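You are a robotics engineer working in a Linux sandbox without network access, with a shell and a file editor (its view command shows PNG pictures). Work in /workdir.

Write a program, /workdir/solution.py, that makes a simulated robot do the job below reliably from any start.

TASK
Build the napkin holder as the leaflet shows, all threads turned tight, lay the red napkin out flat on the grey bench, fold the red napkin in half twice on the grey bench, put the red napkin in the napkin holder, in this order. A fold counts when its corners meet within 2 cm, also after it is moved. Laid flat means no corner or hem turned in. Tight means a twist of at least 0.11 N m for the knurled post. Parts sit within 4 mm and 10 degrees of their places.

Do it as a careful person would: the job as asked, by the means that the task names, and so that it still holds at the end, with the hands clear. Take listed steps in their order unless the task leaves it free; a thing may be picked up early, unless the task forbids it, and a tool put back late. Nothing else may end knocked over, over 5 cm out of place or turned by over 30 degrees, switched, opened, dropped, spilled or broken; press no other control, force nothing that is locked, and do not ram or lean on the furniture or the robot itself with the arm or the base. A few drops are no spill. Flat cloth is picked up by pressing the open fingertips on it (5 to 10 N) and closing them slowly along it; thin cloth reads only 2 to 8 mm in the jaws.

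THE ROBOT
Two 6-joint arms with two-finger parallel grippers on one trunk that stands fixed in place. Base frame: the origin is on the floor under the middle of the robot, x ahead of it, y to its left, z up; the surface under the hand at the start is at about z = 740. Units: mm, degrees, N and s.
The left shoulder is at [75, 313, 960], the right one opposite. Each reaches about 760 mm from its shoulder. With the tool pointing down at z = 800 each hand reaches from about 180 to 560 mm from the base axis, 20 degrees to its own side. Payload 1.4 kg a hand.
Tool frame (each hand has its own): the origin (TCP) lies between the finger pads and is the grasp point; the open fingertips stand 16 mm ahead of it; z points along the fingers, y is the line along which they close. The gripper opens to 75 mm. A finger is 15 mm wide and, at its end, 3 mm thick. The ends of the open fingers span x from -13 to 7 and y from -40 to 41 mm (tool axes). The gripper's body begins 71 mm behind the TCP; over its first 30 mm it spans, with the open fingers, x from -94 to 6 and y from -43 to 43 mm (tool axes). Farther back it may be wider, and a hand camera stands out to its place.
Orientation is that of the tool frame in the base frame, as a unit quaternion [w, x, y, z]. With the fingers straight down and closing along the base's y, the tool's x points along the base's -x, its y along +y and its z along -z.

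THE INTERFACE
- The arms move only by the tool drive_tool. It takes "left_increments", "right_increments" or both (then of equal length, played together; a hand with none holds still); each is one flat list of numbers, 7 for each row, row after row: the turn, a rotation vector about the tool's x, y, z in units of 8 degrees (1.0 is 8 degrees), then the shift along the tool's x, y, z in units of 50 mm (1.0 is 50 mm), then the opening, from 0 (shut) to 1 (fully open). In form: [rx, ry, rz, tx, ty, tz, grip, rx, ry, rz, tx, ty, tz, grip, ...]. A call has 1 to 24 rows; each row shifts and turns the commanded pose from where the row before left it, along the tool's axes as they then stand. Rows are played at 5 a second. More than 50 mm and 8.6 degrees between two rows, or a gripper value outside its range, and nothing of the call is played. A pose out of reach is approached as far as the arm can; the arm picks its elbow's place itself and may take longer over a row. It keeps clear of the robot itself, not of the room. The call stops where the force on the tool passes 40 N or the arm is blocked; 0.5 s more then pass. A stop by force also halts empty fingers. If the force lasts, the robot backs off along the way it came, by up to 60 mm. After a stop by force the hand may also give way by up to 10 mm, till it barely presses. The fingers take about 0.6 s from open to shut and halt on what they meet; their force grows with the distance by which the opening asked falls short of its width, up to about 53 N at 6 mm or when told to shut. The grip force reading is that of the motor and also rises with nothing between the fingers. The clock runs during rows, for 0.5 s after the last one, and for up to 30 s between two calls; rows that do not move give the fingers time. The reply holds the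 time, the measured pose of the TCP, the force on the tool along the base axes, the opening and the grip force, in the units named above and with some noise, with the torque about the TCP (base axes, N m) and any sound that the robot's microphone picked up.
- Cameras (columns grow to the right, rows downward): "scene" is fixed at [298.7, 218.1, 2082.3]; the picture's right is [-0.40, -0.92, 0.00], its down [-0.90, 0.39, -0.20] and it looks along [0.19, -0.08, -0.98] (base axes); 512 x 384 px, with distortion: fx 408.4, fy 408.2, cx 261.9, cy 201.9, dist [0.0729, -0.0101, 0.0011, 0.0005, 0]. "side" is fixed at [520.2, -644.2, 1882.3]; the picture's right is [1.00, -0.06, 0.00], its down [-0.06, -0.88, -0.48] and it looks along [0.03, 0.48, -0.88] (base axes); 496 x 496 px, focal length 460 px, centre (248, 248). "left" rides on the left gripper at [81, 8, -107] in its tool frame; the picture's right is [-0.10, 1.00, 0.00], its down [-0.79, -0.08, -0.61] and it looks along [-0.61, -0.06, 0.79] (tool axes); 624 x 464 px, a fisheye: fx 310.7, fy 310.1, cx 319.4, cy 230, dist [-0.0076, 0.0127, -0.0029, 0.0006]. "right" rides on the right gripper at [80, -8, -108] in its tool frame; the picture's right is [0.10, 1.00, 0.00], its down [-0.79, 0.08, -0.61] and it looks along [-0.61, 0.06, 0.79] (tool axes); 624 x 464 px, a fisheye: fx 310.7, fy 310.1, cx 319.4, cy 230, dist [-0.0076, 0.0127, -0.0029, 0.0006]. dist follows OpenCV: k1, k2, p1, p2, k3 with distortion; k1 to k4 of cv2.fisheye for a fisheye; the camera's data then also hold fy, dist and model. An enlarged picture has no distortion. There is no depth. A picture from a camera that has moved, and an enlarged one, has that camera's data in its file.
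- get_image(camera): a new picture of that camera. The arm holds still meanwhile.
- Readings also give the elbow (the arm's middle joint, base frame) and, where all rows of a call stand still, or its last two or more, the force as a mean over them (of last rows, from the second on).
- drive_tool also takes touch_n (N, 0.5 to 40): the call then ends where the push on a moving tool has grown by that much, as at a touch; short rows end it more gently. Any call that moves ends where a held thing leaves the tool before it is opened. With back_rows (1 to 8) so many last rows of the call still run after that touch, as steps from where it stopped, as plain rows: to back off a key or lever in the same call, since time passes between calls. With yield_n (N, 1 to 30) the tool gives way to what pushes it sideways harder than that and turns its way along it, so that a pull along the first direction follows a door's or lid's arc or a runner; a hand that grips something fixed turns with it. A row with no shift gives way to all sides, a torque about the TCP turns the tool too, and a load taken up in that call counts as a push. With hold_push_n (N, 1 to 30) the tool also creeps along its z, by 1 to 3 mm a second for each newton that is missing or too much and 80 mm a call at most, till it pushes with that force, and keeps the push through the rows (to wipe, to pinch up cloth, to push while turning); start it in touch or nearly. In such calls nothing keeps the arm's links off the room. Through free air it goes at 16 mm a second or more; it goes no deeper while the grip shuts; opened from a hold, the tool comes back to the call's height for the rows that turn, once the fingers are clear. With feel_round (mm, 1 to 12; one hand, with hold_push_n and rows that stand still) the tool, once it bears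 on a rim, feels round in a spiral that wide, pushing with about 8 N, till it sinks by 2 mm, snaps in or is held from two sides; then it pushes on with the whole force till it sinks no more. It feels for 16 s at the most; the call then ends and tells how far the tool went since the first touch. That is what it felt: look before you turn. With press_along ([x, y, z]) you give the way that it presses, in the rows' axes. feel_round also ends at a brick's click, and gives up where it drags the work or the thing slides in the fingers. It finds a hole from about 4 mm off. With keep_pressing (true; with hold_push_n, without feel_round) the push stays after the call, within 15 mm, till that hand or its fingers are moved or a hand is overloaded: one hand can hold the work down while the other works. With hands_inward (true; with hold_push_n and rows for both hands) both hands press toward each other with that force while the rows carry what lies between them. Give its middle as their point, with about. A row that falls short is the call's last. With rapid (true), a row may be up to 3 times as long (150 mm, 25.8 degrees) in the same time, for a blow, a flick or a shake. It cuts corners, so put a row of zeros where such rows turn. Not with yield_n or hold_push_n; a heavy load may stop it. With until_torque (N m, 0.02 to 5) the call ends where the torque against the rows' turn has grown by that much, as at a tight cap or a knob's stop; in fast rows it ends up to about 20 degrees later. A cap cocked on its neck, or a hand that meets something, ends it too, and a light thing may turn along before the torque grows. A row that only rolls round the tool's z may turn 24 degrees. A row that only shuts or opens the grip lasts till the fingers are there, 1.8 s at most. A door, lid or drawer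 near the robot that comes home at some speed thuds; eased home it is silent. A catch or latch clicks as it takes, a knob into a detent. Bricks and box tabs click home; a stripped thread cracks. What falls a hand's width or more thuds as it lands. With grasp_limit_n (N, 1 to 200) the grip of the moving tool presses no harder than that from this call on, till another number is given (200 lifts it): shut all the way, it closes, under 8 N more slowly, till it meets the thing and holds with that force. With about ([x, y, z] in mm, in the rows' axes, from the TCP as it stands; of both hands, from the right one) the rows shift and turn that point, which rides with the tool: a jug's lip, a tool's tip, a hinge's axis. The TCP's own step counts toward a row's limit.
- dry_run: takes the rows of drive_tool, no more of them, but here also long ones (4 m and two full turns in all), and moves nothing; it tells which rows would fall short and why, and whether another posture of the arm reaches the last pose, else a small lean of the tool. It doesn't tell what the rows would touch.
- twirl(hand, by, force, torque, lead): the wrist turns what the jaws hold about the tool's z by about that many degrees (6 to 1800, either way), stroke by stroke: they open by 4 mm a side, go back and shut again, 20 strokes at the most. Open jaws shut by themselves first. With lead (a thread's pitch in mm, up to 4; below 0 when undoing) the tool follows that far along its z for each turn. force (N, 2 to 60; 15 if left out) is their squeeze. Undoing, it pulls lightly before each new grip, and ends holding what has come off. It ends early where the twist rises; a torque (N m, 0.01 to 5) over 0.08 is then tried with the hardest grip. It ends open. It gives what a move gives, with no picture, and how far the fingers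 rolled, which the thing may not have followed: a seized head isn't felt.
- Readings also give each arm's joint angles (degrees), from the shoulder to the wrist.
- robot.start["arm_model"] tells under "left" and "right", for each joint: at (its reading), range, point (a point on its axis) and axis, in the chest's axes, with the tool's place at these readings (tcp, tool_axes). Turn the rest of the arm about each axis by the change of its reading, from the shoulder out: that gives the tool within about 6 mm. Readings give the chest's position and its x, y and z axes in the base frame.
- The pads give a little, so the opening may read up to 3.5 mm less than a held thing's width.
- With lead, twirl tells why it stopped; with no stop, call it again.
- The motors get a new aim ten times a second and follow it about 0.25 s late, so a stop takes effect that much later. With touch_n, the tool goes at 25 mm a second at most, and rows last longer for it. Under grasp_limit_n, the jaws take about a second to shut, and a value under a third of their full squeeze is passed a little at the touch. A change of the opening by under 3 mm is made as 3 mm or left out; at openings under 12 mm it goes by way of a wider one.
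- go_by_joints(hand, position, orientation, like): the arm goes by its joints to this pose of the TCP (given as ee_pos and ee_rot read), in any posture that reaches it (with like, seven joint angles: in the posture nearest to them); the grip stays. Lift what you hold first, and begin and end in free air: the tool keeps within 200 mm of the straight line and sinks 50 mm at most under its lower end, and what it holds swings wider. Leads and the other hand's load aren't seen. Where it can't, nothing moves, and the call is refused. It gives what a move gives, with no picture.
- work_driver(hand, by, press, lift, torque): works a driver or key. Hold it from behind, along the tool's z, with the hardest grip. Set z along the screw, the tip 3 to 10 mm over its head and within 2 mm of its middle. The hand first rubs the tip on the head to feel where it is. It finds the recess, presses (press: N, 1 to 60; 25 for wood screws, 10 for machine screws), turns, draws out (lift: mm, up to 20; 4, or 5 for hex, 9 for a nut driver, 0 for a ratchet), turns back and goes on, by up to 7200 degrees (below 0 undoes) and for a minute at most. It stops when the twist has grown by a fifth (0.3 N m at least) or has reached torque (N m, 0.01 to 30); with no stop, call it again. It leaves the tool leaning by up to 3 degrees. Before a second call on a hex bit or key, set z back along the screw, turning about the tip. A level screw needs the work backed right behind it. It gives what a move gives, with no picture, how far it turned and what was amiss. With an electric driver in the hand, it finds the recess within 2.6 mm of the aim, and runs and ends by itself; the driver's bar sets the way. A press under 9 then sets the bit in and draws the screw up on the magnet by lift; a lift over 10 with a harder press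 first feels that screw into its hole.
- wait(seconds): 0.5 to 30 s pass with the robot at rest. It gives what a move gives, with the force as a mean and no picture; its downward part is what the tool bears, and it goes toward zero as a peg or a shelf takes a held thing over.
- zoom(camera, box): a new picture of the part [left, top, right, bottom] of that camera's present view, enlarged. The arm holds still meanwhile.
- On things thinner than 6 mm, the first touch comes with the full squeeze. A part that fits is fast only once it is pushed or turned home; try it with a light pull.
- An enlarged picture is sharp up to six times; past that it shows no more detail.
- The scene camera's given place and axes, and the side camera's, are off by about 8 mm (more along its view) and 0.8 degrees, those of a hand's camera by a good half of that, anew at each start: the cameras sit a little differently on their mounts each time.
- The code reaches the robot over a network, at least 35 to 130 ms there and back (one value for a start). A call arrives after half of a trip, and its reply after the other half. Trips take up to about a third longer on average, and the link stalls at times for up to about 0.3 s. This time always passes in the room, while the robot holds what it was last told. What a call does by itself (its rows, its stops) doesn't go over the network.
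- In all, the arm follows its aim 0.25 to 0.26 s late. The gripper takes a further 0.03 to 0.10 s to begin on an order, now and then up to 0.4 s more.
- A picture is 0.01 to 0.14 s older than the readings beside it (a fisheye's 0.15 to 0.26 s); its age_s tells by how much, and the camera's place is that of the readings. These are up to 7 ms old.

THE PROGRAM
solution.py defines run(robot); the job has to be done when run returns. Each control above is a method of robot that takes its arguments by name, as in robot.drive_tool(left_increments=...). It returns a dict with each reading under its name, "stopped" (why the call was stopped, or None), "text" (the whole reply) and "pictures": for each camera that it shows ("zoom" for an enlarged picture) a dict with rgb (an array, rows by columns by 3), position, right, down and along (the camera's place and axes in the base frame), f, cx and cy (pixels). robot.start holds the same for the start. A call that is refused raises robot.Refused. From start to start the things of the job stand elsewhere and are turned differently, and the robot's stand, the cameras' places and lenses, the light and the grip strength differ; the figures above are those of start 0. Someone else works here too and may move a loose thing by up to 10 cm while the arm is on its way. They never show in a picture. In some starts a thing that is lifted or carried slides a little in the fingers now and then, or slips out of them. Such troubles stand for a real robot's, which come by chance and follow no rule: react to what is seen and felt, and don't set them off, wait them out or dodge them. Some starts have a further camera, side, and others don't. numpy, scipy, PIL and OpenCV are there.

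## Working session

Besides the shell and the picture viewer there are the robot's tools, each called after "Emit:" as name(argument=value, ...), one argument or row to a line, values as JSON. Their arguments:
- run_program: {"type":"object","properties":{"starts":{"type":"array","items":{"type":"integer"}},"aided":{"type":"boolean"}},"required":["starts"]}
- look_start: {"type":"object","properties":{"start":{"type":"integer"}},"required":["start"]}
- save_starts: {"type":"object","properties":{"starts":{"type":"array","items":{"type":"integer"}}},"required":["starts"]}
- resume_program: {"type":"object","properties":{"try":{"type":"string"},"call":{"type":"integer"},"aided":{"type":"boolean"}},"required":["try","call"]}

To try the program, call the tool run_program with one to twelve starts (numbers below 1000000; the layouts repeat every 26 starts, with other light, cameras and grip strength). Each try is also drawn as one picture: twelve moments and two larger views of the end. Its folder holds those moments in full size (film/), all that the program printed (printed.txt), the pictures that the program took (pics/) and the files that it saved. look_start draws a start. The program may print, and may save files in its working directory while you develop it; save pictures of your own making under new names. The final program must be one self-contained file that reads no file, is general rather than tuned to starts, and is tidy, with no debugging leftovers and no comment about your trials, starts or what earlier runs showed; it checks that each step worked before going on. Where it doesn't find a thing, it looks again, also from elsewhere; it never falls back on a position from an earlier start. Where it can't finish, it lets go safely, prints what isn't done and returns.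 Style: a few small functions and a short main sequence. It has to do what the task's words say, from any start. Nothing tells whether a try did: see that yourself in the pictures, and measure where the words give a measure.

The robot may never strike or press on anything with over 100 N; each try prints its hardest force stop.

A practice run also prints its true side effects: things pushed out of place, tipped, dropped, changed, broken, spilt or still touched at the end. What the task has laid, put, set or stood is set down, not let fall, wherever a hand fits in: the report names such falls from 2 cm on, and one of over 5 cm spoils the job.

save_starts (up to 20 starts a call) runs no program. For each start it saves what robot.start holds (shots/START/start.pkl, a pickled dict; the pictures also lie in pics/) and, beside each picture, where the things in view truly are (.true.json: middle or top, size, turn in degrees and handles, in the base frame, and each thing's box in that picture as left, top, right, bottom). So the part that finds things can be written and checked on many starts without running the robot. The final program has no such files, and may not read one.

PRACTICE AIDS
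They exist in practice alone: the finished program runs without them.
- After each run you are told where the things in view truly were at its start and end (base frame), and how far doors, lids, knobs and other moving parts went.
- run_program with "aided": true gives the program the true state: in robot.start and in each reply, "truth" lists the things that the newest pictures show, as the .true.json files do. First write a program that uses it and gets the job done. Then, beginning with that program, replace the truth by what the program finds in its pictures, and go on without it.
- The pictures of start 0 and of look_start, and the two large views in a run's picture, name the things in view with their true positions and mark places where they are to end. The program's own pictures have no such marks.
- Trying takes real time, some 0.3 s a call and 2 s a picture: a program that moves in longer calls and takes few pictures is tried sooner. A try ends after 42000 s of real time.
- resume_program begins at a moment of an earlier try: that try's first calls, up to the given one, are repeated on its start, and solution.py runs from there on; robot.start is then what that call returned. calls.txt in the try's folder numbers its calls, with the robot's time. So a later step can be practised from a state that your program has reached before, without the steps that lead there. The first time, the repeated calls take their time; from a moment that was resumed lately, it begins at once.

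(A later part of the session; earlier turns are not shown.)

```bash
cd /workdir/dev && ../py - <<'E'
from util import *
ims=[]
for t in (97,99,100,103,106):
    im=Image.open(f'/workdir/runs/167_start66/t{t}.jpg'); print(im.size); ims.append(np.array(im.resize((int(im.size[0]*400/im.size[1]),400))))
W=1700; rows=[np.hstack(ims[:3]),np.hstack(ims[3:])]; W=max(r.shape[1] for r in rows)
save('/workdir/a.png',np.vstack([np.pad(r,((0,0),(0,W-r.shape[1]),(0,0))) for r in rows]))
E
grep -h "push name plate" ../runs/1{41,54,67}_start*/log.txt | awk '{print $4}' | sort -n | uniq -c; grep -h -B1 "seen \[" ../runs/1{41,54,67}_start*/log.txt | grep -c seat; for f in ../runs/1{41,54,67}_start*/log.txt; do awk '/push name plate/{print s, e; exit} /seat \[/{s=$0} /seen \[/{e=substr($0,index($0,"E"))}' $f; done | cut -c4-90
```

```text
     35 0
     10 1
      6 2
      4 3
      4 4
      3 5
      4 6
      4 7
      4 8
      4 9
      4 10
      4 11
612
t101 seat [1.  1.  0.9 0.6 0.6 1. ] E [0.3 0.6 1.1] tilt 0/0
t137 seat [0.9 1.  1.  0.7 0.7 1. ] E [1.2 1.7 1.6] tilt 0/1
t147 seat [0.9 0.7 1.  0.6 0.9 1. ] E [-1.3  0.6  1.3] tilt 0/0
t100 seat [1. 1. 1. 1. 0. 1.] E [-0.2  0.3  0.5] tilt 1/0
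t92 seat [0.9 1.  0.9 0.6 0.6 1. ] E [-1.4 -0.3  1. ] tilt 0/1
t95 seat [0.9 1.  1.  0.6 1.  0.5] E [-1.3  9.2  1. ] tilt 0/1
t166 seat [0.8 0.7 0.9 0.5 0.9 1. ] E [-0.7  0.   0.5] tilt 1/0
t88 seat [1.  1.  1.  0.8 0.9 1. ] E [-0.9 -1.4  0.8] tilt 1/1
t90 seat [0.9 1.  1.  0.6 0.9 1. ] E [1.2 1.2 1.8] tilt 0/1
t111 seat [1.  1.  1.  0.8 0.9 1. ] E [ 0.6 -0.5 -0.1] tilt 1/0
t96 seat [1.  1.  1.  0.9 1.  1. ] E [ 0.3 -0.9  1.8] tilt 0/0
t127 seat [1.  0.7 0.9 0.8 0.5 1. ] E [-0.3  0.1  1.1] tilt 1/1
t186 seat [1.  0.7 0.9 0.8 0.6 0.9] E [-0.2 -0.3 -1.5] tilt 1/0
t89 seat [1.  1.  0.9 0.7 0.8 1. ] E [0.5 0.5 1. ] tilt 0/0
t170 seat [0.8 0.7 1.  0.6 0.8 0.5] E [ 0.2 10.6  1.6] tilt 0/1
t104 seat [1.  1.  0.8 0.9 1.  1. ] E [-0.2  0.7  0.4] tilt 1/0
t108 seat [1.  1.  1.  0.7 1.  0.5] E [-0.9 -1.7 -0.6] tilt 0/1
t85 seat [1.  0.9 1.  0.8 1.  1. ] E [0.5 1.  1.1] tilt 0/0
t95 seat [1.  0.9 0.9 0.7 0.9 1. ] E [-0.4  1.1  0.9] tilt 0/0
t95 seat [1.  1.  0.8 0.7 0.6 1. ] E [-0.3 -1.3  1.1] tilt 0/0
t139 seat [0.8 0.9 0.9 0.9 1.  1. ] E [ 0.  -1.9  1. ] tilt 0/0
t86 seat [1.  1.  0.9 0.6 1.  1. ] E [-0.6  1.1  1.3] tilt 1/0
t167 seat [1.  1.  0.9 0.7 0.9 0.9] E [0.7 1.5 1.8] tilt 0/1
t93 seat [0.9 1.  0.8 0.9 0.8 1. ] E [-0.6 -0.2 -0.3] tilt 0/0
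t91 seat [1.  0.9 1.  0.7 1.  1. ] E [-0.6 -0.7  0.7] tilt 0/0
t89 seat [1.  0.6 0.9 0.8 1.  1. ] E [-0.2  0.5 -0.2] tilt 0/0
t111 seat [1.  1.  0.8 0.8 0.6 1. ] E [-1.  -2.2  0.2] tilt 0/0
t106 seat [1.  1.  0.9 0.8 0.4 0.3] E [-0.1 11.3  1.4] tilt 0/1
t89 seat [1.  1.  0.7 1.  1.  0.9] E [-0.1  1.4  1.1] tilt 0/0
t97 seat [1.  1.  0.9 0.9 0.8 0.9] E [-0.8 -1.2  1.4] tilt 0/1
t90 seat [1.  0.9 0.9 0.7 1.  0.8] E [ 0.  -0.2  1.6] tilt 0/0Traceback (most recent call last):
  File "<stdin>", line 4, in <module>
    fp = builtins.open(filename, "rb")
FileNotFoundError: [Errno 2] No such file or directory: '/workdir/runs/167_start66/t97.jpg'
```

View /workdir/a.png

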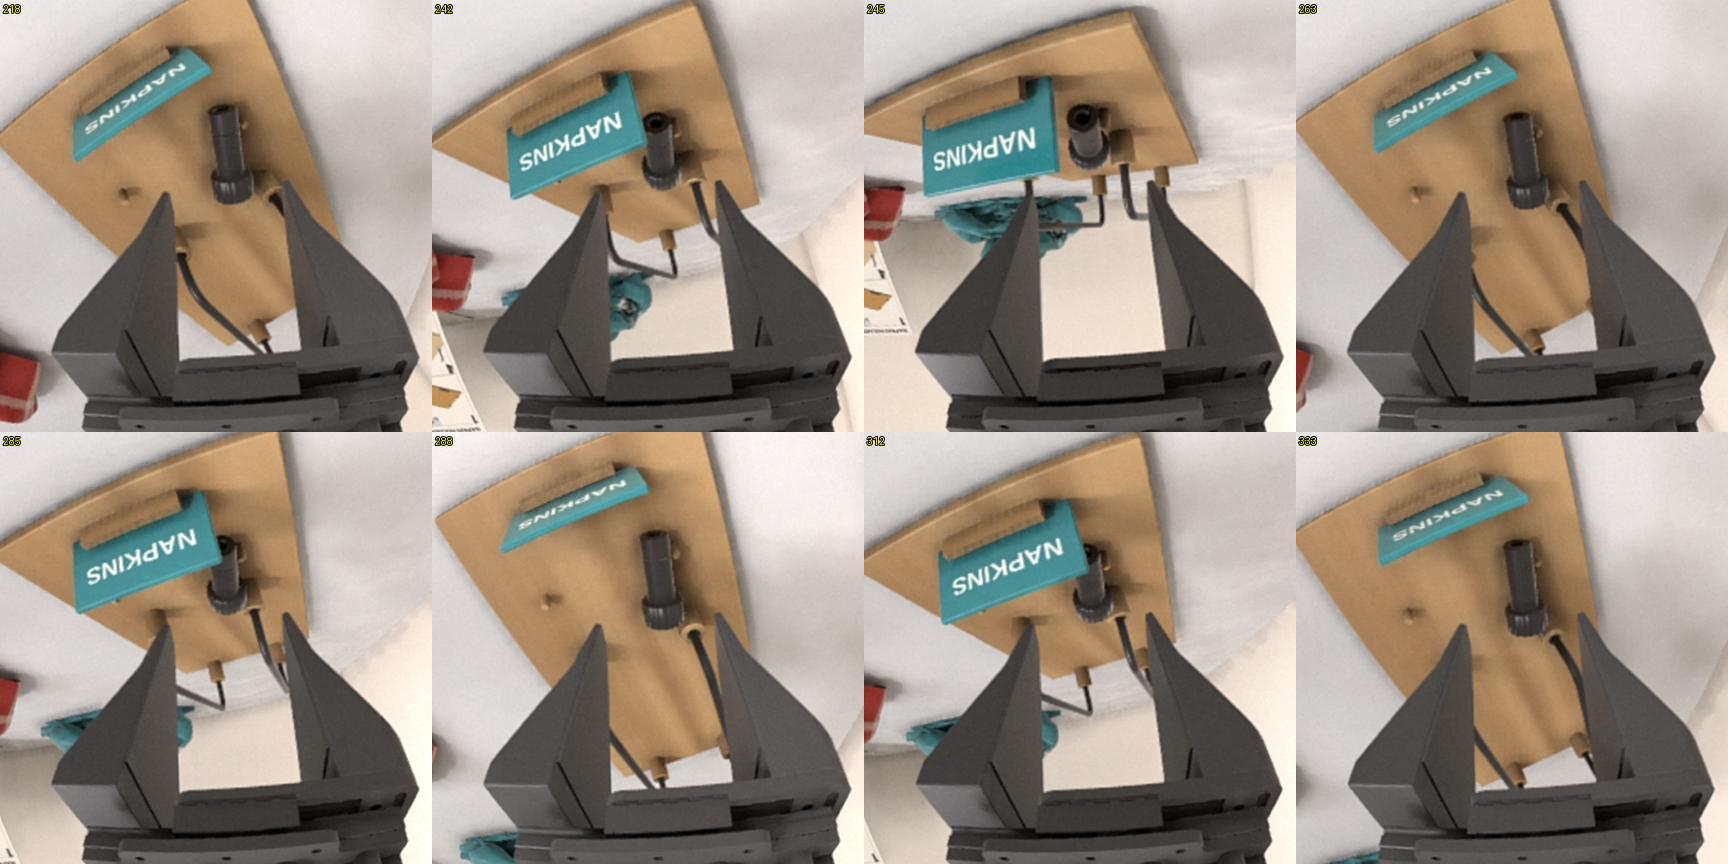

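```bash
cd /workdir && sed -n '/^class Unknown/,$p' src/a_vision.py | head -125; cat dev/seats.py; grep -l "E \[-1.3  9.2\|E \[ 0.2 10.6\|E \[-0.9 -1.7 -0.6" runs/1{41,54}_start*/log.txt
```

```text
class Unknown:
    """A pose to be estimated: a guess and its uncertainty along and about its own axes."""

    def __init__(self, guess, mm, degrees):
        self.guess = guess
        self.spread = np.maximum(np.r_[np.broadcast_to(mm, 3), np.broadcast_to(degrees, 3)], 1e-3)
        self.step = np.zeros(6)

    @property
    def value(self):
        return self.guess @ twist(self.step * self.spread)


def resolve(chain):
    out = np.eye(4)
    for link in chain:
        out = out @ (link.value if isinstance(link, Unknown) else link)
    return out


class Sight:
    """A shape in a picture. The camera's pose and the shape's are products of poses and Unknowns."""

    def __init__(self, view, camera, body, solids, screens=()):
        self.view, self.camera, self.body, self.solids, self.screens = view, camera, body, solids, screens

    def relation(self):
        return inv(resolve(self.camera)) @ resolve(self.body)

    def contour(self, spacing):
        """Points of the unhidden silhouette in the camera's frame, with tangents, normals and looks."""
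        to_camera = inv(resolve(self.camera))
        solids = [s.placed(to_camera @ resolve(self.body), s.look) for s in self.solids]
        solids += [s.placed(to_camera @ resolve(chain)) for chain, shape in self.screens for s in shape]
        solids = [s for s in solids if s.points[:, 2].max() > 5]
        outlines = [s.outline() for s in solids]
        found = [np.zeros((0, 11))]
        for index, (solid, (start, end, normal)) in enumerate(zip(solids, outlines)):
            if solid.look:
                ends = np.cumsum(norm(unit(end) - unit(start))) * self.view.focal[0]
                marks = np.arange(0.5 * spacing, ends[-1], max(spacing, ends[-1] / 400))
                place = np.interp(marks, np.r_[0, ends], np.arange(len(ends) + 1))
                k = place.astype(int)
                points = start[k] + (end[k] - start[k]) * (place - k)[:, None]
                found.append(np.c_[points, unit(end[k] - start[k]), normal[k], np.full((len(k), 2), [index, LOOKS.index(solid.look)])])
        found = np.concatenate(found)
        keep = self.view.inside(self.view.pixels(found[:, :3]), 4)
        for index, (solid, (_, _, normal)) in enumerate(zip(solids, outlines)):
            if solid.hides:
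                gap = (unit(found[:, :3]) @ normal.T).max(1)
                margin = np.where(found[:, 10] == LOOKS.index(solid.look), -0.4, 1.5) if solid.look else 3.0
                keep &= (found[:, 9] == index) | (gap > margin / self.view.focal[0])
        found = found[keep]
        return found[:, :3], found[:, 3:6], found[:, 6:9], found[:, 10].astype(int)

    def search(self, reach):
        """Look for each silhouette point's edge within `reach` pixels of where it is expected."""
        points, tangents, normals, looks = self.contour(4.0)
        self.expected = len(points)
        steps = np.arange(-np.ceil(reach) - 2, np.ceil(reach) + 2.5)
        rays = unit(points)[:, None] + normals[:, None] * steps[:, None] / self.view.focal[0]
        pixels = self.view.pixels(rays)
        profile = np.zeros(rays.shape[:2])
        for look in set(looks):
            profile[looks == look] = sample(tone(self.view, LOOKS[look]), pixels[looks == look])
        drop = (profile[:, :-2] - profile[:, 2:]) * self.view.inside(pixels[:, 1:-1])
        peak = (drop[:, 1:-1] >= drop[:, :-2]) & (drop[:, 1:-1] > drop[:, 2:]) & (drop[:, 1:-1] > 0.05)
        score = peak * np.sqrt(np.clip(drop[:, 1:-1], 0, 0.4)) * (1 - 0.5 * (steps[2:-2] / (reach + 1)) ** 2)
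        good = np.flatnonzero(score.max(1, initial=0) > 0)
        k = score[good].argmax(1) + 1
        a, b, c = (drop[good, k + i] for i in (-1, 0, 1))
        offset = steps[k + 1] + 0.5 * (a - c) / (a - 2 * b + c - 1e-9)
        self.rays = unit(unit(points[good]) + normals[good] * offset[:, None] / self.view.focal[0])
        back = inv(self.relation())
        self.points, self.tangents = carry(back, points[good]), tangents[good] @ back[:3, :3].T
        self.pixel_size = norm(points[good]) / self.view.focal[0]
        self.noise = np.hypot(0.5, 0.25 / self.pixel_size)

    def misses(self):
        """Distances in pixels from the found edges to the shape's outline."""
        t = self.relation()
        normals = unit(np.cross(self.tangents @ t[:3, :3].T, carry(t, self.points)))
        return (normals * self.rays).sum(1) * self.view.focal[0]

    def matched(self):
        return int((np.abs(self.misses()) < 2.5 * self.noise).sum())


LOOKS = ("wood", "metal", "dark", "teal")


def fit(sights, unknowns, reaches):
    """Move the Unknowns till the outlines lie on the pictures' edges; returns the share that do."""
    for reach in reaches:
        for sight in sights:
            sight.search(reach)
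        noise = np.concatenate([s.noise for s in sights])
        for _ in range(3):
            misses = np.concatenate([s.misses() for s in sights])
            slopes = []
            for unknown, axis in itertools.product(unknowns, range(6)):
                unknown.step[axis] += 0.01
                slopes.append((np.concatenate([s.misses() for s in sights]) - misses) / 0.01)
                unknown.step[axis] -= 0.01
            scale = np.hypot(1.5 * noise, 0.3 * reach)
            weight = 1 / (1 + (misses / scale) ** 2) ** 2 / (2 * scale) ** 2
            slopes, steps = np.array(slopes), np.concatenate([u.step for u in unknowns])
            spread = np.linalg.inv((slopes * weight) @ slopes.T + np.eye(len(steps)))
            steps -= spread @ ((slopes * weight) @ misses + steps)
            for i, unknown in enumerate(unknowns):
                own = slice(6 * i, 6 * i + 6)
                unknown.step, unknown.covariance = steps[own], spread[own, own] * np.outer(unknown.spread, unknown.spread)
    return sum(s.matched() for s in sights) / max(20, sum(s.expected for s in sights))
"""replay seat sightings offline: seats.py KIND RUN..."""
from util import *
import lib, glob, io, contextlib
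class Fake:
    def __init__(s,c): s.c=c; s.n=0; s.truth=[]
    def get_image(s,**k): s.n+=1; return s.c[s.n-1][2]
    zoom=get_image
ims=[];lab=[]
def tr(sights,name):
    if isinstance(sights,list): tr.last=(sights,name)
lib.trace=tr
want=sys.argv[1]; errs=[]
for run in sys.argv[2:]:
    c=calls(run); cks=sorted(int(f.split('ck_')[1][:-4]) for f in glob.glob(f'/workdir/runs/{run}/ck_*'))
    for n0,n1 in zip(cks,cks[1:]+[len(c)]):
        room=ck(run,n0); hand=room.rig.right; part=hand.part
        if part is None or part.kind.name.split()[-1]!=want: continue
        room.rig.robot=Fake(c); pics=[n for n in range(n0+1,n1-1) if c[n][0]=='get_image' and c[n][1]['camera']=='right' and c[n+1][0]=='zoom']
        name={'post':'knurled post','rail':'wire rail'}.get(want,'name plate')
        for k,n in enumerate(pics[:3]):
            r=next(c[m][2] for m in range(n,0,-1) if 'left_ee_pos' in c[m][2]); room.rig.update(r); room.rig.robot.n=n
            if k==0:
                lib.truth_of=lambda *a:''
                with contextlib.redirect_stdout(io.StringIO()):
                    view=hand.picture()
                    if measure(room,part,view,(2,.5,2),(3,5,3),hand.pose): hand.grasp=inv(hand.pose)@part.pose
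                continue
            T=c[n+1][2]['truth']+c[n][2]['truth']; H=[t for t in T if t['name']=='napkin holder' and 'centre' in t]; P=[t for t in T if t['name']==name and 'centre' in t]
            if not H or not P: continue
            P=min(P,key=lambda t:norm(t['centre']-part.middle))
            if norm(P['centre']-part.middle)>15 or P.get('tilt',0)>15: continue
            try: holder,seen=sight_seat(room,part)
            except Failed as e: print(run,n,e); continue
            Ht=flat_pose(*H[0]['centre'][:2],heading(holder[:3,0])+((H[0]['yaw']-heading(holder[:3,0])+45)%90-45))
            e=carry(inv(holder),part.middle)-carry(inv(Ht),P['centre']); errs.append(e)
            print(run[-7:],n,seen,e.round(1),'yaw %.1f'%wrap(heading(holder[:3,0])-heading(Ht[:3,0])),tr.last[1])
            im=draw(tr.last[0]); ims.append(cv2.resize(im[:im.shape[0]//3,im.shape[1]//4:] if want=="rail" else im,None,fx=.8,fy=.8)); lab.append(f'{run[9:]} {n}')
errs=np.array(errs); print('sd',errs.std(0),'mean',errs.mean(0))
mont(ims[:20],'/workdir/a.png',4,1,lab[:20])
runs/141_start32/log.txt
runs/154_start41/log.txt
runs/154_start46/log.txt
```

```bash
cd /workdir && cp -r src src_bak_0110 && ./py - <<'E'
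from sub import sub
sub('f_assemble.py','''    fit(sights + own, [holder, place, lookout], (30, 20, 14, 10, 7, 5, 3, 2))
    trace(sights[1::2] + own, f"seat {np.round([s.matched() / max(20, s.expected) for s in sights + own], 2)}")
    if sum(s.matched() for s in own) > 0.5 * max(20, sum(s.expected for s in own)):
        hand.grasp = inv(hand.pose) @ resolve(body)
    part.pose = hand.pose @ hand.grasp
    seat = min(holder.value @ part.seat @ kind.turns, key=lambda seat: apart(seat, part.pose)[1])
''','''    fits = []
    for slide in (0, 10, -10):
        place.guess, place.step = moved(middle, slide * part.pose[:3, 1]), np.zeros(6)
        fit(sights + own, [holder, place, lookout], (30, 20, 14, 10, 7, 5, 3, 2))
        trace(sights[1::2] + own, f"seat {np.round([s.matched() / max(20, s.expected) for s in sights + own], 2)}")
        fits.append((sum(s.matched() for s in own) / max(20, sum(s.expected for s in own)) - abs(slide) / 100, resolve(body), holder.value))
        if kind is not PLATE or fits[-1][0] > 0.8:
            break
    share, found, base = max(fits, key=lambda result: result[0])
    if share > 0.5:
        hand.grasp = inv(hand.pose) @ found
    part.pose = hand.pose @ hand.grasp
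    seat = min(base @ part.seat @ kind.turns, key=lambda seat: apart(seat, part.pose)[1])
''')
sub('f_assemble.py','''    along = [shift(y=y) for y in (3, -3, 6, -6)]
    return [np.eye(4)] * 2 + {POST: ring, RAIL: turned + along[:2] + ring[:6], PLATE: along + ring[:6]}[kind]''','''    along = [shift(y=y) for y in (3, -3, 6, -6, 9, -9, 12, -12)]
    return [np.eye(4)] * 2 + {POST: ring, RAIL: turned + along[:2] + ring[:6], PLATE: along[:4] + ring[:6:3] + along[4:]}[kind]''')
sub('c_plan.py','(0, 0, 16), 3) for x in (-41, 41)]','(2, 2, 18), 3) for x in (-41, 41)]')
E
python3 build.py >/dev/null; cd dev; cat > replay.py <<'E'
from util import *
import lib,re
class Replay:
    Refused=KeyError
    def __init__(s,c,n): s.c,s.n,s.truth=c,n,[]
    def __getattr__(s,name):
        def f(**k):
            s.n+=1
            while s.c[s.n][0]!=name or s.c[s.n][1].get('camera')!=k.get('camera'): s.n+=1
            return s.c[s.n][2]
        return f
if __name__=='__main__':
  for run in sys.argv[1:]:
    c=calls(run); txt=open(f'/workdir/runs/{run}/log.txt').read(); n0=int(re.findall(r'call (\d+)\]',txt[:txt.index('push name plate')])[-1])
    room=ck(run,n0); hand=room.rig.right; part=hand.part; R=room.rig.robot=Replay(c,n0)
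    lib.trace=lambda s,n: print('  ',n) if 'holder' not in n else 0; lib.truth_of=lib.truth_at=lambda *a:''
    pics=[n for n in range(n0+1,n0+60) if c[n][0]=='get_image' and c[n][1]['camera']=='right']; print(run)
    for k,n in enumerate(pics[:3]):
        room.rig.update(next(c[m][2] for m in range(n,0,-1) if 'left_ee_pos' in c[m][2])); R.n=n-1
        check_grasp(room,hand) if k==0 else sight_seat(room,part)
E
../py replay.py 167_start66 141_start32 154_start41 154_start46 167_start57; sed -n '/^class Part/,/^def shaded/p' ../src/e_parts.py;  sed -n '/^def bedded/,/^def match/p' ../src/e_parts.py | head -75; sed -n '/^def right_way_up/,$p' ../src/e_parts.py
```

```text
167_start66
   name plate 0.75 a7
   seat [1.   1.   0.88 0.7  0.64 0.52]
   seat [0.98 0.89 0.87 0.69 0.95 0.47]
   seat [1.   1.   0.89 0.71 0.83 0.97]
   seen [-1.   -8.99 27.9  -2.91 -0.33  0.25] 
   seat [1.   0.99 0.9  0.67 0.68 0.95]
   seen [ -0.67 -11.85  18.53  -0.28  -0.16  -0.12] 
141_start32
   name plate 0.94 a0
   seat [0.96 1.   0.84 0.7  0.85 0.53]
   seat [0.96 0.95 0.84 0.7  0.69 0.47]
   seat [0.96 1.   0.84 0.7  0.81 1.  ]
   seen [  3.51 -14.7   35.09  -0.15  -0.79   0.77] 
   seat [0.92 1.   0.95 0.68 1.   1.  ]
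   seen [ -0.08 -10.11  18.87   0.26   0.57   0.53] 
154_start41
   name plate 0.95 a0
   seat [0.9  0.75 0.91 0.55 0.85 0.52]
   seat [0.89 0.74 0.91 0.55 0.73 0.47]
   seat [0.9  0.73 0.91 0.55 0.97 0.99]
   seen [  2.92 -10.45  36.14   1.05   0.07   0.6 ] 
   seat [0.85 0.72 0.97 0.64 0.97 1.  ]
   seen [ 0.63 -9.64 19.31  0.03  0.97  0.76] 
154_start46
   name plate 0.64 a7
   seat [1.   1.   0.95 0.68 0.95 0.56]
   seat [1.   1.   0.95 0.67 0.86 0.45]
   seat [0.99 1.   0.95 0.68 0.69 0.48]
   seen [-2.28  6.07 28.92  1.92 -0.81  0.61] 
   seat [1.   1.   0.96 0.69 1.   0.46]
   seat [1.   1.   0.94 0.68 0.58 0.64]
   seat [1.   1.   0.64 0.58 0.71 0.7 ]
   seen [ 0.11  0.32 18.38  0.19 -0.1  -0.16] 
167_start57
   name plate 1.00 a0
   seat [0.96 1.   0.8  0.67 1.   1.  ]
   seen [ 1.61  6.99 32.3   0.96 -0.35 -0.33] 
   seat [0.95 1.   0.81 0.87 0.8  0.99]
   seen [-0.53  0.63 16.71  0.26  0.41 -0.24] 
class Part:
    """One part: where it is, its seat in the holder's frame, and its stand, if it has one, in the board's."""

    def __init__(self, kind, seat, stand=None):
        self.kind, self.seat, self.stand, self.balls = kind, seat, stand, kind.balls
        self.pose, self.fast, self.on_board = None, False, stand is not None

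    def blocks(self):
        return [Block(self.pose @ centre, half, radius) for centre, half, radius in self.kind.hulls]

    @property
    def middle(self):
        return carry(self.pose, self.kind.middle)


def list_parts(room):
    """The parts in the leaflet's order; rails and plate stand in their places on the board."""
    posts = [Part(POST, shift(x, STUD_Y, HOLDER_TOP)) for x in (-STUD_X, STUD_X)]
    rails = [Part(RAIL, shift(s * SOCKET_X, 0, HOLDER_TOP), shift(35 * s, 59, BOARD_TOP)) for s in (1, -1)]
    plate = Part(PLATE, shift(0, SLOT_Y, HOLDER_TOP) @ turn(Z, 90), shift(0, -128, BOARD_TOP) @ turn(Z, 90))
    room.parts = posts + rails + [plate]
    place_board(room, room.board)


# ---------------------------------------------------------------- finding the parts and what else is on the bench

def shaded(plan, view, balls):
def bedded(room, kind, where):
    """The pose near a given one in which a loose part rests on the bench and the boards."""
    skin = np.concatenate([np.linspace(*np.split(s.points, 2), 12) for s in kind.solids]).reshape(-1, 3)
    middle, axis = carry(where, kind.middle), np.cross(where[:3, 2], Z)
    best = (np.inf, None)
    for angle in range(-24, 25) if norm(axis) > 0.5 else [0]:
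        tilted = pose(middle) @ turn(axis, angle) @ pose(-middle) @ where
        points = carry(tilted, skin)
        floor = BENCH_Z + BOARD_TOP * within(points, room.board, BOARD_HALF) + HOLDER_TOP * within(points, room.holder, HOLDER_HALF)
        lift = (floor - points[:, 2]).max()
        if lift < best[0]:
            best = (lift, moved(tilted, lift * Z))
    return best[1]


def screens(room, view, camera, but):
    """What may hide a part from a camera: the hands, the boards' fittings and the other parts."""
    out = [([room.holder], HOLDER[1:]), ([room.board], BOARD[1:])] + own_hand(view, camera)
    out += [([hand.pose], gripper(hand.width)) for hand in room.rig.hands if view.hand and hand is not view.hand]
    out += [([p.pose], p.kind.solids) for p in room.parts if p is not but and p.pose is not None]
    far = norm(but.middle - at(view.pose)) + 20
    return [(chain, [s for s in solids if norm(carry(resolve(chain), s.points) - at(view.pose)).min() < far]) for chain, solids in out]


def outskirts(part, margin):
    return carry(part.pose, part.kind.points + margin * np.sign(part.kind.points - part.kind.middle))


def enlarge(room, view, part, margin):
    return room.rig.zoom(view, outskirts(part, margin), 104 if view.hand else 86)


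def match(room, part, near, mm, degrees, axes=np.eye(4)):
def right_way_up(view, plate):
    """Of the two poses that fit a name plate's outline, the one with the pale lettering in its upper half."""
    lettering = box((0,), np.linspace(-24, 24, 25), np.linspace(23, 30, 6))
    return min((plate, plate @ shift(z=40) @ turn(X, 180)), key=lambda t: sample(tone(view, "teal"), view.project(carry(t, lettering))[None]).mean())


def spot(room, part, view, whole):
    """Look for a loose part in a picture, which is all or a piece of the whole; tells whether it was seen."""
    last, best = part.pose, (1.1, None)
    for likely, part.pose in spots(room, part, view):
        near = enlarge(room, whole, part, 13)
        share, found = match(room, part, near, (*[2 + min(room.mishaps, 3)] * 2, 2), (5, 5, 6))
        found = found if share > 0.62 else part.pose
        found = right_way_up(near, found) if part.kind is PLATE else found
        best = max(best, (likely + share, bedded(room, part.kind, found)), key=lambda option: option[0])
        if best[0] > 1.3:
            break
    part.pose = last if best[1] is None else best[1]
    return best[1] is not None


def search(room, part):
    """Find a loose part: first round where it was, then all over the bench, last with the hands' cameras."""
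    rig, last = room.rig, room.board if part.pose is None else part.pose
    park(room, *rig.hands)
    places = [room.board @ part.stand, room.holder @ part.seat] if part.stand is not None else []
    for place in places:
        part.pose, part.on_board = place, place is places[0]
        if measure(room, part, rig.overview(), (4, 4, 1), (2, 2, 3), least=0.3 if part.kind is PLATE else 0.62):
            part.pose = place
            return
    part.pose = None
    for by_hand, centre in itertools.product((False, True), [at(last), *carry(room.bench, box((-200, 160), (380, 0, -380), (0,)))]):
        if by_hand:
            view = whole = look_at(room, rig.left if centre[1] > 0 else rig.right, centre * [1, 1, 0] + BENCH_Z * Z, 330)
        else:
            whole = rig.overview()
            view = rig.zoom(whole, centre * [1, 1, 0] + box((-250, 250), (-250, 250), (BENCH_Z,)))
        if spot(room, part, view, whole):
            return
    part.pose = last
    raise Mishap(f"a {part.kind.name} is nowhere to be seen")


def place_holder(room, seen):
    room.holder = flat_pose(*at(seen)[:2], heading(seen[:3, 0]))
    for part in room.parts:
        if part.fast:
            part.pose = room.holder @ part.seat


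def place_board(room, board):
    room.board = board
    for part in room.parts:
        if part.on_board:
            part.pose = board @ part.stand


def relocate_boards(room):
    holder, board = find_boards(room)
    if np.any(np.array(apart(holder, room.holder)) > (8, 2)):
        place_holder(room, holder)
    if np.any(np.array(apart(board, room.board)) > (8, 2.5)):
        place_board(room, board)


def relocate(room):
    """Look anew at the whole bench, where things may have been moved."""
    relocate_boards(room)
    park(room, *room.rig.hands)
    find_clutter(room)
```

```bash
cd /workdir && ./py - <<'E'
from sub import sub
sub('f_assemble.py','''        fits.append((sum(s.matched() for s in own) / max(20, sum(s.expected for s in own)) - abs(slide) / 100, resolve(body), holder.value))
        if kind is not PLATE or fits[-1][0] > 0.8:
            break
    share, found, base = max(fits, key=lambda result: result[0])
''','''        fits.append((sum(s.matched() for s in own) / max(20, sum(s.expected for s in own)), resolve(body), holder.value))
        if kind is not PLATE or fits[-1][0] > 0.82:
            break
    share, found, base = fits[-1 if fits[-1][0] > 0.82 else 0]
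''')
sub('f_assemble.py','''returns the seat's pose as seen with it."""''','''returns the seat's pose as seen with it. A plate may have slid far along its length."""''')
sub('f_assemble.py','''        hand.go(backed(tool, LOOK_BACK))
        raise Mishap(f"the {hand.name} hand missed''','''        hand.go(backed(tool, LOOK_BACK))
        part.misses += norm(part.kind.grips[:, :3, 3] - at(part.kind.grips[number])) < 7
        raise Mishap(f"the {hand.name} hand missed''')
sub('f_assemble.py','margins - 2 * (part.pose @ kind.grips)[:, 2, 2] + room.whims(len(margins)) / 3, -np.inf)','margins - 2 * (part.pose @ kind.grips)[:, 2, 2] - 3 * part.misses + room.whims(len(margins)) / 3, -np.inf)')
sub('e_parts.py','self.pose, self.fast, self.on_board = None, False, stand is not None','self.pose, self.fast, self.on_board, self.misses = None, False, stand is not None, np.zeros(len(kind.grips))')
E
python3 build.py > /dev/null; cd dev; sed -i "s/^    for p in room.parts: p.kind={'post':POST,'rail':RAIL}.get(p.kind.name,PLATE)$/&; p.misses=np.zeros(len(p.kind.grips))/" util.py; cat stowmap.py; ../py - <<'E'
from fake import *
for s in (52,53,57,58,59,61,68,71,77):
    run=f'167_start{s}'; room=ck(run,built(run)); b=room.bench
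    print(s,'holder',at(room.holder)[:2].round(),round(heading(room.holder[:3,0])),'board',at(room.board)[:2].round(),round(heading(room.board[:3,0])),'miny',carry(room.board,BOARD[0].points)[:,1].min().round(),'front',carry(b,(-395,0,0))[:2].round(),round(heading(b[:3,0])),'lane',round(lane(room,room.holder)))
run='167_start65'; room=setup(run,231); room.mishaps=0; part=[p for p in room.parts if not p.fast][0]; hand=room.rig.left; print(r:=choose_pick(room,hand,part,seating_grips(room,part)),carry(POST.grips[r[1]],FINGERTIPS))
E
```

```text
from fake import *
def ckn(run,name): return int(re.search(rf'checkpoint {name}: call (\d+)',open(f'/workdir/runs/{run}/log.txt').read())[1])
run,name='154_start47','n18'
room=setup(run,ckn(run,name)); c=cl(run,name); f=object.__new__(Folds); f.inward,f.opened=X[:2],Y[:2]; P=crease_pinches(c,f); print([p.place for p in P], [(b.centre.round(),round(b.reach)) for b in room.clutter]); room.clutter=[]
base=int(sys.argv[1])
for yaw in (-15,0,15,30):
  for y in (-300,-260,-220):
    out=[]
    for x in (410,450,490,530):
        place_holder(room,flat_pose(x,y,base+yaw)); s=stow_scoop(room,P)
        out.append('   -   ' if not s else '%3.0f/%2.0f '%(s.cost,min(part_gap(room,p,(0,18)) for p in s.paths(0).values())))
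    print(base+yaw,y,*out)
52 holder [ 459. -284.] 1 board [482. 436.] -74 miny 323.0 front [285.  90.] 0 lane 463
53 holder [ 516. -354.] 130 board [418. 398.] -95 miny 311.0 front [195.  50.] 0 lane 464
57 holder [ 473. -317.] 16 board [464. 423.] -91 miny 345.0 front [275.  30.] 0 lane 486
58 holder [ 383. -399.] -178 board [401. 330.] -68 miny 204.0 front [145. -60.] 0 lane 456
59 holder [ 368. -296.] 0 board [420. 416.] -99 miny 319.0 front [176.   9.] 3 lane 454
61 holder [ 384. -399.] 17 board [418. 345.] -106 miny 232.0 front [135. -30.] 0 lane 454
68 holder [ 486. -467.] 108 board [488. 310.] -89 miny 232.0 front [ 305. -130.] 0 lane 520
71 holder [ 396. -263.] 3 board [339. 429.] -84 miny 339.0 front [155.  40.] 0 lane 453
77 holder [ 480. -332.] 113 board [504. 415.] -93 miny 333.0 front [295.  20.] 0 lane 479
(np.float64(0.31483249440167427), np.int64(1524), np.float64(29.6)) [ 2.82  1.03 13.  ]
```

```bash
cd /workdir && sed -i 's/- 3 \* part.misses/- 4 * part.misses/' src/f_assemble.py && cd dev && cat > stowmap.py <<'E'
from fake import *
def ckn(run,name): return int(re.search(rf'checkpoint {name}: call (\d+)',open(f'/workdir/runs/{run}/log.txt').read())[1])
run,name='167_start57','n10'
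room=setup(run,ckn(run,name)); c=cl(run,name); f=object.__new__(Folds); f.inward,f.opened=X[:2],Y[:2]; P=crease_pinches(c,f); print([p.place for p in P], [(b.centre.round(),round(b.reach)) for b in room.clutter]); room.clutter=[]
P=[p._replace(place=p.place+(0,30)) for p in P]
OVER=Pull([(236, 228, 18), (236, 186, 18)], [], [(215,173,20),(170,168,22),(135,150,24),(108,122,26),(92,88,28),(86,55,28),(75,30,26),(50,16,22),(20,11,17),(0,8,14)], 18, (0.05, 0.15, 0.6))
base=int(sys.argv[1])
for yaw in eval(sys.argv[2]):
  for y in (-220,-180,-140,-100):
    out=[]
    for x in (370,400,430,460):
        H=flat_pose(x,y,base+yaw); place_holder(room,H)
        s=Scoop(room,[[p] for p in P],-P[0].closing,H@turn(Z,-base)@shift(-72,0,HOLDER_TOP+2),OVER).plan()
        if not s.grips: out.append('      -       '); continue
        L=s.paths(0)[room.rig.left]; z=L[6,:3,2]
        out.append('%3.0f/%2.0f/%2.0f,%2.0f '%(s.cost,min(part_gap(room,p,(0,18)) for p in s.paths(0).values()),s.tools(room.rig.left,*s.grips[room.rig.left],s.span)[1].max(),s.tools(room.rig.right,*s.grips[room.rig.right],s.span)[1].max()))
    print('%4d %4d'%(base+yaw,y),*out)
E
(../py stowmap.py 0 "(-20,0,20)" > /tmp/m0 &) ; ../py stowmap.py 90 "(-20,0,20)"; sleep 2; cat /tmp/m0
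```

```text
[array([314.84, 192.45]), array([310.89,  28.82])] [(array([921., 197., 740.]), 176), (array([ 906., -309.,  740.]), 327)]
  70 -220  28/ 3/38, 0   25/ 6/45, 0   27/ 6/52, 0   30/ 6/70, 5 
  70 -180       -         28/ 3/38, 0   25/ 6/45, 0   27/ 6/52, 2 
  70 -140  24/ 3/25, 0   23/ 6/32, 0   24/ 6/38, 0   26/ 6/45, 2 
  70 -100  21/ 6/22, 0   23/ 6/28, 0   27/ 3/32, 0   25/ 6/40, 2 
  90 -220  25/ 3/22, 0   23/ 6/28, 2   25/ 6/35,10   27/ 6/40,15 
  90 -180  21/ 6/18, 0   25/ 3/22, 2   24/ 6/28, 8   26/ 6/35,15 
  90 -140  28/ 1/12, 0        -         26/ 3/22, 8   25/ 6/30,12 
  90 -100       -              -         22/ 6/20, 8   24/ 6/25,12 
 110 -220       -              -              -              -       
 110 -180       -         26/ 1/10,10        -              -       
 110 -140  20/ 6/ 2, 8   21/ 6/ 8,12   23/ 6/12,18   28/ 3/15,22 
 110 -100  21/ 3/ 0, 8        -              -         24/ 6/12,25 
```

```bash
sleep 3; cat /tmp/m0; cd /workdir; sed -n '1,11p;66,100p' src/c_plan.py
```

```text
[array([314.84, 192.45]), array([310.89,  28.82])] [(array([921., 197., 740.]), 176), (array([ 906., -309.,  740.]), 327)]
 -20 -220  25/ 6/38, 0   24/ 6/45, 0   25/ 6/52, 0   29/ 6/70, 5 
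 -20 -180  33/ 4/32, 2   25/ 6/38, 0   24/ 6/45, 0   26/ 6/52, 2 
 -20 -140  32/ 4/25, 2   33/ 4/32, 2   23/ 6/38, 0   24/ 6/45, 2 
 -20 -100  26/ 2/22, 0   26/ 2/28, 0   24/ 6/32, 0   23/ 6/40, 2 
   0 -220  22/ 6/22, 0   21/ 6/28, 2   24/ 6/35,10   26/ 6/40,15 
   0 -180  21/ 6/18, 0   23/ 6/22, 2   24/ 6/28, 8   25/ 6/35,15 
   0 -140  26/ 5/12, 0   31/ 4/18, 5   24/ 6/22, 8   23/ 6/30,12 
   0 -100       -         31/ 4/15, 5   24/ 6/20,10   23/ 6/25,12 
  20 -220       -              -              -              -       
  20 -180  29/ 4/ 8, 5   25/ 5/10,10   32/ 4/15,15   34/ 4/20,20 
  20 -140  21/ 5/ 2, 8   21/ 6/ 8,10   24/ 6/12,18   25/ 6/15,22 
  20 -100  20/ 6/ 0, 8   30/ 4/ 2,12   31/ 4/ 8,18   23/ 6/12,25 


# ---------------------------------------------------------------- the room, and ways through it

TRUNK = [Block(shift(0, 0, 822), (148, 420, 22), 21), Block(shift(0, 0, 1000), (0, 0, 600), 45)]
TRUNK += [Block(shift(60, y, 900), (0, 0, 80), 68) for y in (-300, 300)]
# Balls on the forearm, the wrist and the tool, which the robot keeps from those of its other arm.
GUARDS = [np.array([(215, 0, 45, 45)]), np.array([(72, 0, -82, 33), (70, 0, -52, 31), (4, 0, -10, 48)]),
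          np.array([(-92, -33, -74, 12), (-92, 0, -74, 12), (-92, 33, -74, 12), (-2, 0, -15, 33), (-44, 0, -153, 33), (92, 0, -121, 10)])]


def place_balls(poses, balls):
    """Balls carried by one or many poses."""
    centres = balls[:, :3] @ np.swapaxes(poses[..., :3, :3], -1, -2) + poses[..., None, :3, 3]
    return np.concatenate([centres, np.broadcast_to(balls[:, 3:], (*centres.shape[:-1], 1))], -1)


def trunk_gap(hand, tools, balls):
    """The room left to the robot's own trunk, which it keeps clear of by its motors' readings."""
    points = place_balls(hand.motors(tools), balls)[..., :3]
    return np.min([block.distance(points) - balls[:, 3] for block in TRUNK], (0, -1))


def ball_gap(a, b):
    """The least distance from one or many sets of balls to another."""
    return (norm(a[..., None, :3] - b[:, :3]) - a[..., None, 3] - b[:, 3]).min((-1, -2))


def arm_balls(hand, tool, width=None):
    upper, fore, wrist, _ = arm_frames(hand.side, hand.joints(tool))
    links = np.r_[np.linspace(at(upper), at(fore), 5), np.linspace(at(fore), at(wrist), 5)]
    return np.r_[place_balls(tool, hand_balls(hand.opening if width is None else width)), np.c_[links, np.full(10, 64.0)]]


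def arms_apart(tools):
    """The least gap between the two arms at a pose for each: in truth, and as the robot reckons it from its motors."""
    a, b = (arm_balls(hand, tool, 42.0) for hand, tool in tools.items())
    guards = [np.concatenate([*map(place_balls, arm_frames(hand.side, hand.joints(tool))[1:], GUARDS)]) for hand, tool in tools.items()]
    return min(ball_gap(a[a[:, 3] > 7], b[b[:, 3] > 7]), ball_gap(*guards))


def gap_to_partner(hand, tool):
    partner = hand.rig.other(hand)
    return arms_apart({hand: tool, partner: partner.aim})
```

```bash
cd /workdir/dev && cat > f2chk.py <<'E'
from fake import *
def ckn(run,name): return int(re.search(rf'checkpoint {name}: call (\d+)',open(f'/workdir/runs/{run}/log.txt').read())[1])
def load(it):
    s,name=it.split('/'); run='167_start'+s
    room=setup(run,ckn(run,name)); c=cl(run,name); v=kept(run,name); f=object.__new__(Folds); room.mishaps=0
    if hasattr(v,'ways'):
        f.inward,f.opened=v.ways; ws=[f.opened,square_to(f.opened),-f.opened,-square_to(f.opened)]
        f.brim=lambda c,w,a=0.: c.margin(w,a)-v.own[np.argmax(np.array(ws)@w)]
    return room,c,f
if __name__=='__main__':
  for it in sys.argv[1:]:
    room,c,f=load(it); brim,closed=middle_pinches(c,f.opened,(8,10))
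    P=brim._replace(opening=48, tilt=-0.6, brim=True, leans=(20, 27)), closed._replace(opening=48, tilt=-0.6)
    print(it,brim.place.round(),closed.place.round(),round(heading(f.opened)))
    span=norm(P[0].place-P[1].place)
    for wanted in ((400,140),(400,110),(390,10),(450,10)):
        m=free_place(room,(NAPKIN/2,span+55),heading(room.bench[:,0]),wanted)
        d=Drape(room,[[p] for p in P],m[:2,0],m@shift(PINCH_OPENING/2-NAPKIN/4),FOLD_PULL,span).plan()
        print('   ',wanted,at(m)[:2],round(d.cost,1),[len(d.ways(h,h.side*np.sign(d.stops[:,1,1].sum()))) for h in room.rig.hands])
E
../py f2chk.py 58/n11 61/n11 68/n11 68/n26 57/n09 59/n11 53/n27; grep -h "   turn" ../runs/167_start{58,61,68}/log.txt | head -24
```

```text
58/n11 [441. -82.] [371.  70.] -67
    (400, 140) [400. -20.] 9.0 [7, 2]
    (400, 110) [400. -20.] 9.0 [7, 2]
    (390, 10) [390. -20.] 10.6 [7, 1]
    (450, 10) [450.  10.] 11.1 [7, 2]
61/n11 [444. -51.] [371. 104.] -67
    (400, 140) [390.  10.] inf [7, 0]
    (400, 110) [390.  10.] inf [7, 0]
    (390, 10) [390.  10.] inf [7, 0]
    (450, 10) [450.  10.] 13.1 [7, 1]
68/n11 [535. 104.] [471. -48.] 70
    (400, 140) [420. 100.] inf [0, 4]
    (400, 110) [420. 100.] inf [0, 4]
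    (390, 10) [420.  10.] inf [0, 4]
    (450, 10) [450.  10.] inf [0, 4]
68/n26 [539.  98.] [467. -46.] 70
    (400, 140) [420.  90.] inf [0, 4]
    (400, 110) [420.  90.] inf [0, 4]
    (390, 10) [420.  10.] inf [0, 4]
    (450, 10) [450.  10.] inf [0, 4]
57/n09 [500. 112.] [433. -44.] 69
    (400, 140) [400. 140.] 15.6 [2, 3]
    (400, 110) [400. 110.] 14.3 [2, 3]
    (390, 10) [390.  10.] 16.9 [1, 3]
    (450, 10) [450.  50.] 15.6 [2, 3]
59/n11 [436. 130.] [377. -28.] 73
    (400, 140) [390.  90.] inf [0, 3]
    (400, 110) [400.  90.] 20.8 [1, 3]
    (390, 10) [390.  90.] inf [0, 3]
    (450, 10) [450.  40.] 23.3 [2, 3]
53/n27 [461. 130.] [388. -21.] 69
    (400, 140) [410.  80.] 13.3 [2, 5]
    (400, 110) [400.  90.] inf [0, 5]
    (390, 10) [390.  50.] inf [0, 5]
    (450, 10) [450.  80.] 12.0 [2, 5]
   turn -100 [390. -60. 742.] inf 12.526093651738968 0
   turn -100 [380. -60. 742.] inf 12.526093651738968 0
   turn -112 [400. -30. 742.] 22.087508782433666 11.543885601577912 0
   turn -112 [390. -30. 742.] 19.815260532501416 11.543885601577912 0
   turn 100 [400.   0. 742.] inf 9.043885601577912 0
   turn 100 [400.  30. 742.] inf 9.043885601577912 0
   turn 112 [400.   0. 742.] 21.087274636820823 9.043885601577912 0
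   turn 112 [390.   0. 742.] 22.545463016600507 9.043885601577912 0
   turn -100 [390. -30. 742.] inf 16.95403361942394 0
   turn -100 [390. -30. 742.] inf 16.95403361942394 0
   turn -112 [400.   0. 742.] 21.87923024762771 15.971825569262936 0
   turn -112 [390.   0. 742.] 20.837563580961046 15.97182556926288 0
   turn 100 [400.  30. 742.] inf 12.545141378255943 0
   turn 112 [390. -30. 742.] 25.769470403978016 13.208959006272892 0
   turn 112 [400.  30. 742.] 21.78585318048027 12.545141378255943 0
   turn -100 [400. -40. 742.] inf 16.95403361942394 0
   turn -100 [390. -30. 742.] inf 16.95403361942394 0
   turn -112 [400. -10. 742.] 21.6997149624998 16.954033619423996 0
   turn -112 [400. -10. 742.] 21.6997149624998 16.954033619423996 0
   turn 100 [400.  30. 742.] inf 12.545141378255943 0
   turn 112 [400.   0. 742.] 20.189091782989557 12.545141378255943 0
   turn 112 [400.  30. 742.] 21.78585318048024 12.545141378255943 0
   turn -100 [400. -40. 742.] inf 16.95403361942394 0
   turn -100 [390. -30. 742.] inf 16.95403361942394 0
```

```bash
cd /workdir/dev && grep -h "   turn" ../runs/167_start68/log.txt | head -8; ../py - <<'E'
from f2chk import *
room,c,f=load('68/n11'); brim,closed=middle_pinches(c,f.opened,(8,10)); print(c.centre,c.rectangle()[1]); h=room.rig.left
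for dx in (0,-10,-20):
  out=[]
  for lean in (5,12,20,27,-5,-12,-20,-27):
    for yaw in (90,-90):
        T=flat_pose(*(brim.place+(dx,0)),heading(brim.closing),744)@turn(X,lean)@turn(Z,yaw)@DOWN@pose(-FINGERTIPS)
        if (np.r_[f.opened,0]@T[:3,[0,2]]).max()<0: out.append((lean,round(float(h.slack(T)),1),h.joints(T).round()))
  print(dx,*out)
for s,a,b in ((52,'n21','n23'),(57,'n07','n09'),(59,'n09','n11'),(77,'n15','n17'),(68,'n09','n11'),(58,'n09','n11')):
    room,c,f=load(f'{s}/{b}'); txt=open(f'/workdir/runs/167_start{s}/log.txt').read(); t=txt[:txt.index('checkpoint '+b)]
    print(s,c.centre.round(),round(heading(c.side(f.opened)[0])),[l[8:60] for l in t[t.rindex('STORY b'):].split('\n') if '   turn' in l and 'inf' not in l])
E
```

```text
   turn -100 [490.   0. 742.] inf 10.293885601577912 0
   turn -100 [490.  30. 742.] 43.94679360231458 10.293885601577912 0
   turn -112 [490.   0. 742.] 36.18882292379565 17.170530381853972 0
   turn -112 [490.  30. 742.] 33.01353939542778 13.57808857279118 0
   turn 100 [490.   0. 742.] inf 11.918449418488567 0
   turn 100 [490.  30. 742.] inf 11.501782751821928 0
   turn -100 [490.   0. 742.] inf 10.293885601577912 0
   turn -100 [490.  30. 742.] 43.94679360231465 10.293885601577912 0
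[503.05  27.29] [190.84 378.53]
0 (-5, 2.4, array([17., 76., 33., 71., 86., 80.])) (-12, 1.0, array([14., 81., 26., 75., 79., 78.])) (-20, -1.2, array([12., 95.,  0., 89., 71., 75.])) (-27, -6.9, array([ 10., 101., -10.,  95.,  64.,  72.]))
-10 (-5, 5.6, array([17., 71., 43., 66., 86., 80.])) (-12, 4.3, array([15., 74., 39., 68., 79., 78.])) (-20, 2.1, array([12., 79., 32., 73., 71., 75.])) (-27, -0.3, array([10., 93.,  7., 86., 64., 72.]))
-20 (-5, 8.8, array([17., 68., 51., 62., 86., 81.])) (-12, 7.5, array([15., 70., 48., 64., 79., 78.])) (-20, 5.4, array([12., 74., 43., 67., 71., 75.])) (-27, 3.1, array([10., 79., 35., 72., 64., 72.]))
52 [477.  37.] 67 ['-112 [470.  40. 742.] 28.659348140883893 19.40723832', '-112 [470.  40. 742.] 28.659348140883893 19.40723832']
57 [465.  32.] 67 ['-112 [460.  30. 742.] 32.20534433801283 16.151368624', '-112 [460.  30. 742.] 32.20534433801283 16.151368624']
59 [406.  49.] 69 ['-112 [400.  50. 742.] 22.14408508903144 20.848525996', '-112 [400.  50. 742.] 22.14408508903144 20.848525996']
77 [492.  30.] 68 ['-112 [480.  10. 742.] 33.98912014487038 17.529628900', '-112 [480.  30. 742.] 31.042295367030395 12.94276031']
68 [503.  27.] 66 ['-100 [490.  30. 742.] 43.94679360231458 10.293885601', '-112 [490.   0. 742.] 36.18882292379565 17.170530381', '-112 [490.  30. 742.] 33.01353939542778 13.578088572']
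58 [404.  -5.] -65 ['-112 [400. -30. 742.] 22.087508782433666 11.54388560', '-112 [390. -30. 742.] 19.815260532501416 11.54388560', '112 [400.   0. 742.] 21.087274636820823 9.0438856015', '112 [390.   0. 742.] 22.545463016600507 9.0438856015']
```

```bash
cd /workdir/dev && ../py jp.py 167 3 1.6 "(150,40,500,300)" 53/n28_before_left 53/n28_shut_left 53/n28_shut_right 53/n30_shut_right 53/n49_shut_right 57/n10_shut_right 57/n10_before_left 57/n10_shut_left 52/n24_shut_left; grep -A4 "STORY STOW" ../runs/167_start{52,57,77,58}/log.txt | grep seen | cut -c8-80
```

```text
/167_start52/log.txt-   seen left [ 6 -7] 0.9166439 0.89422607421875
/167_start52/log.txt-   seen right [14 10] 0.8847704 0.89105224609375
/167_start57/log.txt-   seen left [ 3 -8] 0.93191755 0.8951671511627907
/167_start57/log.txt-   seen right [ 5 12] 0.8699592 0.91619873046875
/167_start77/log.txt-   seen left [ 4 -3] 0.91189057 0.9027099609375
/167_start77/log.txt-   seen right [6 2] 0.86258155 0.909912109375
/167_start58/log.txt-   seen left [ 8 -3] 0.86006516 0.898193359375
/167_start58/log.txt-   seen right [9 3] 0.8692041 0.83612060546875
```

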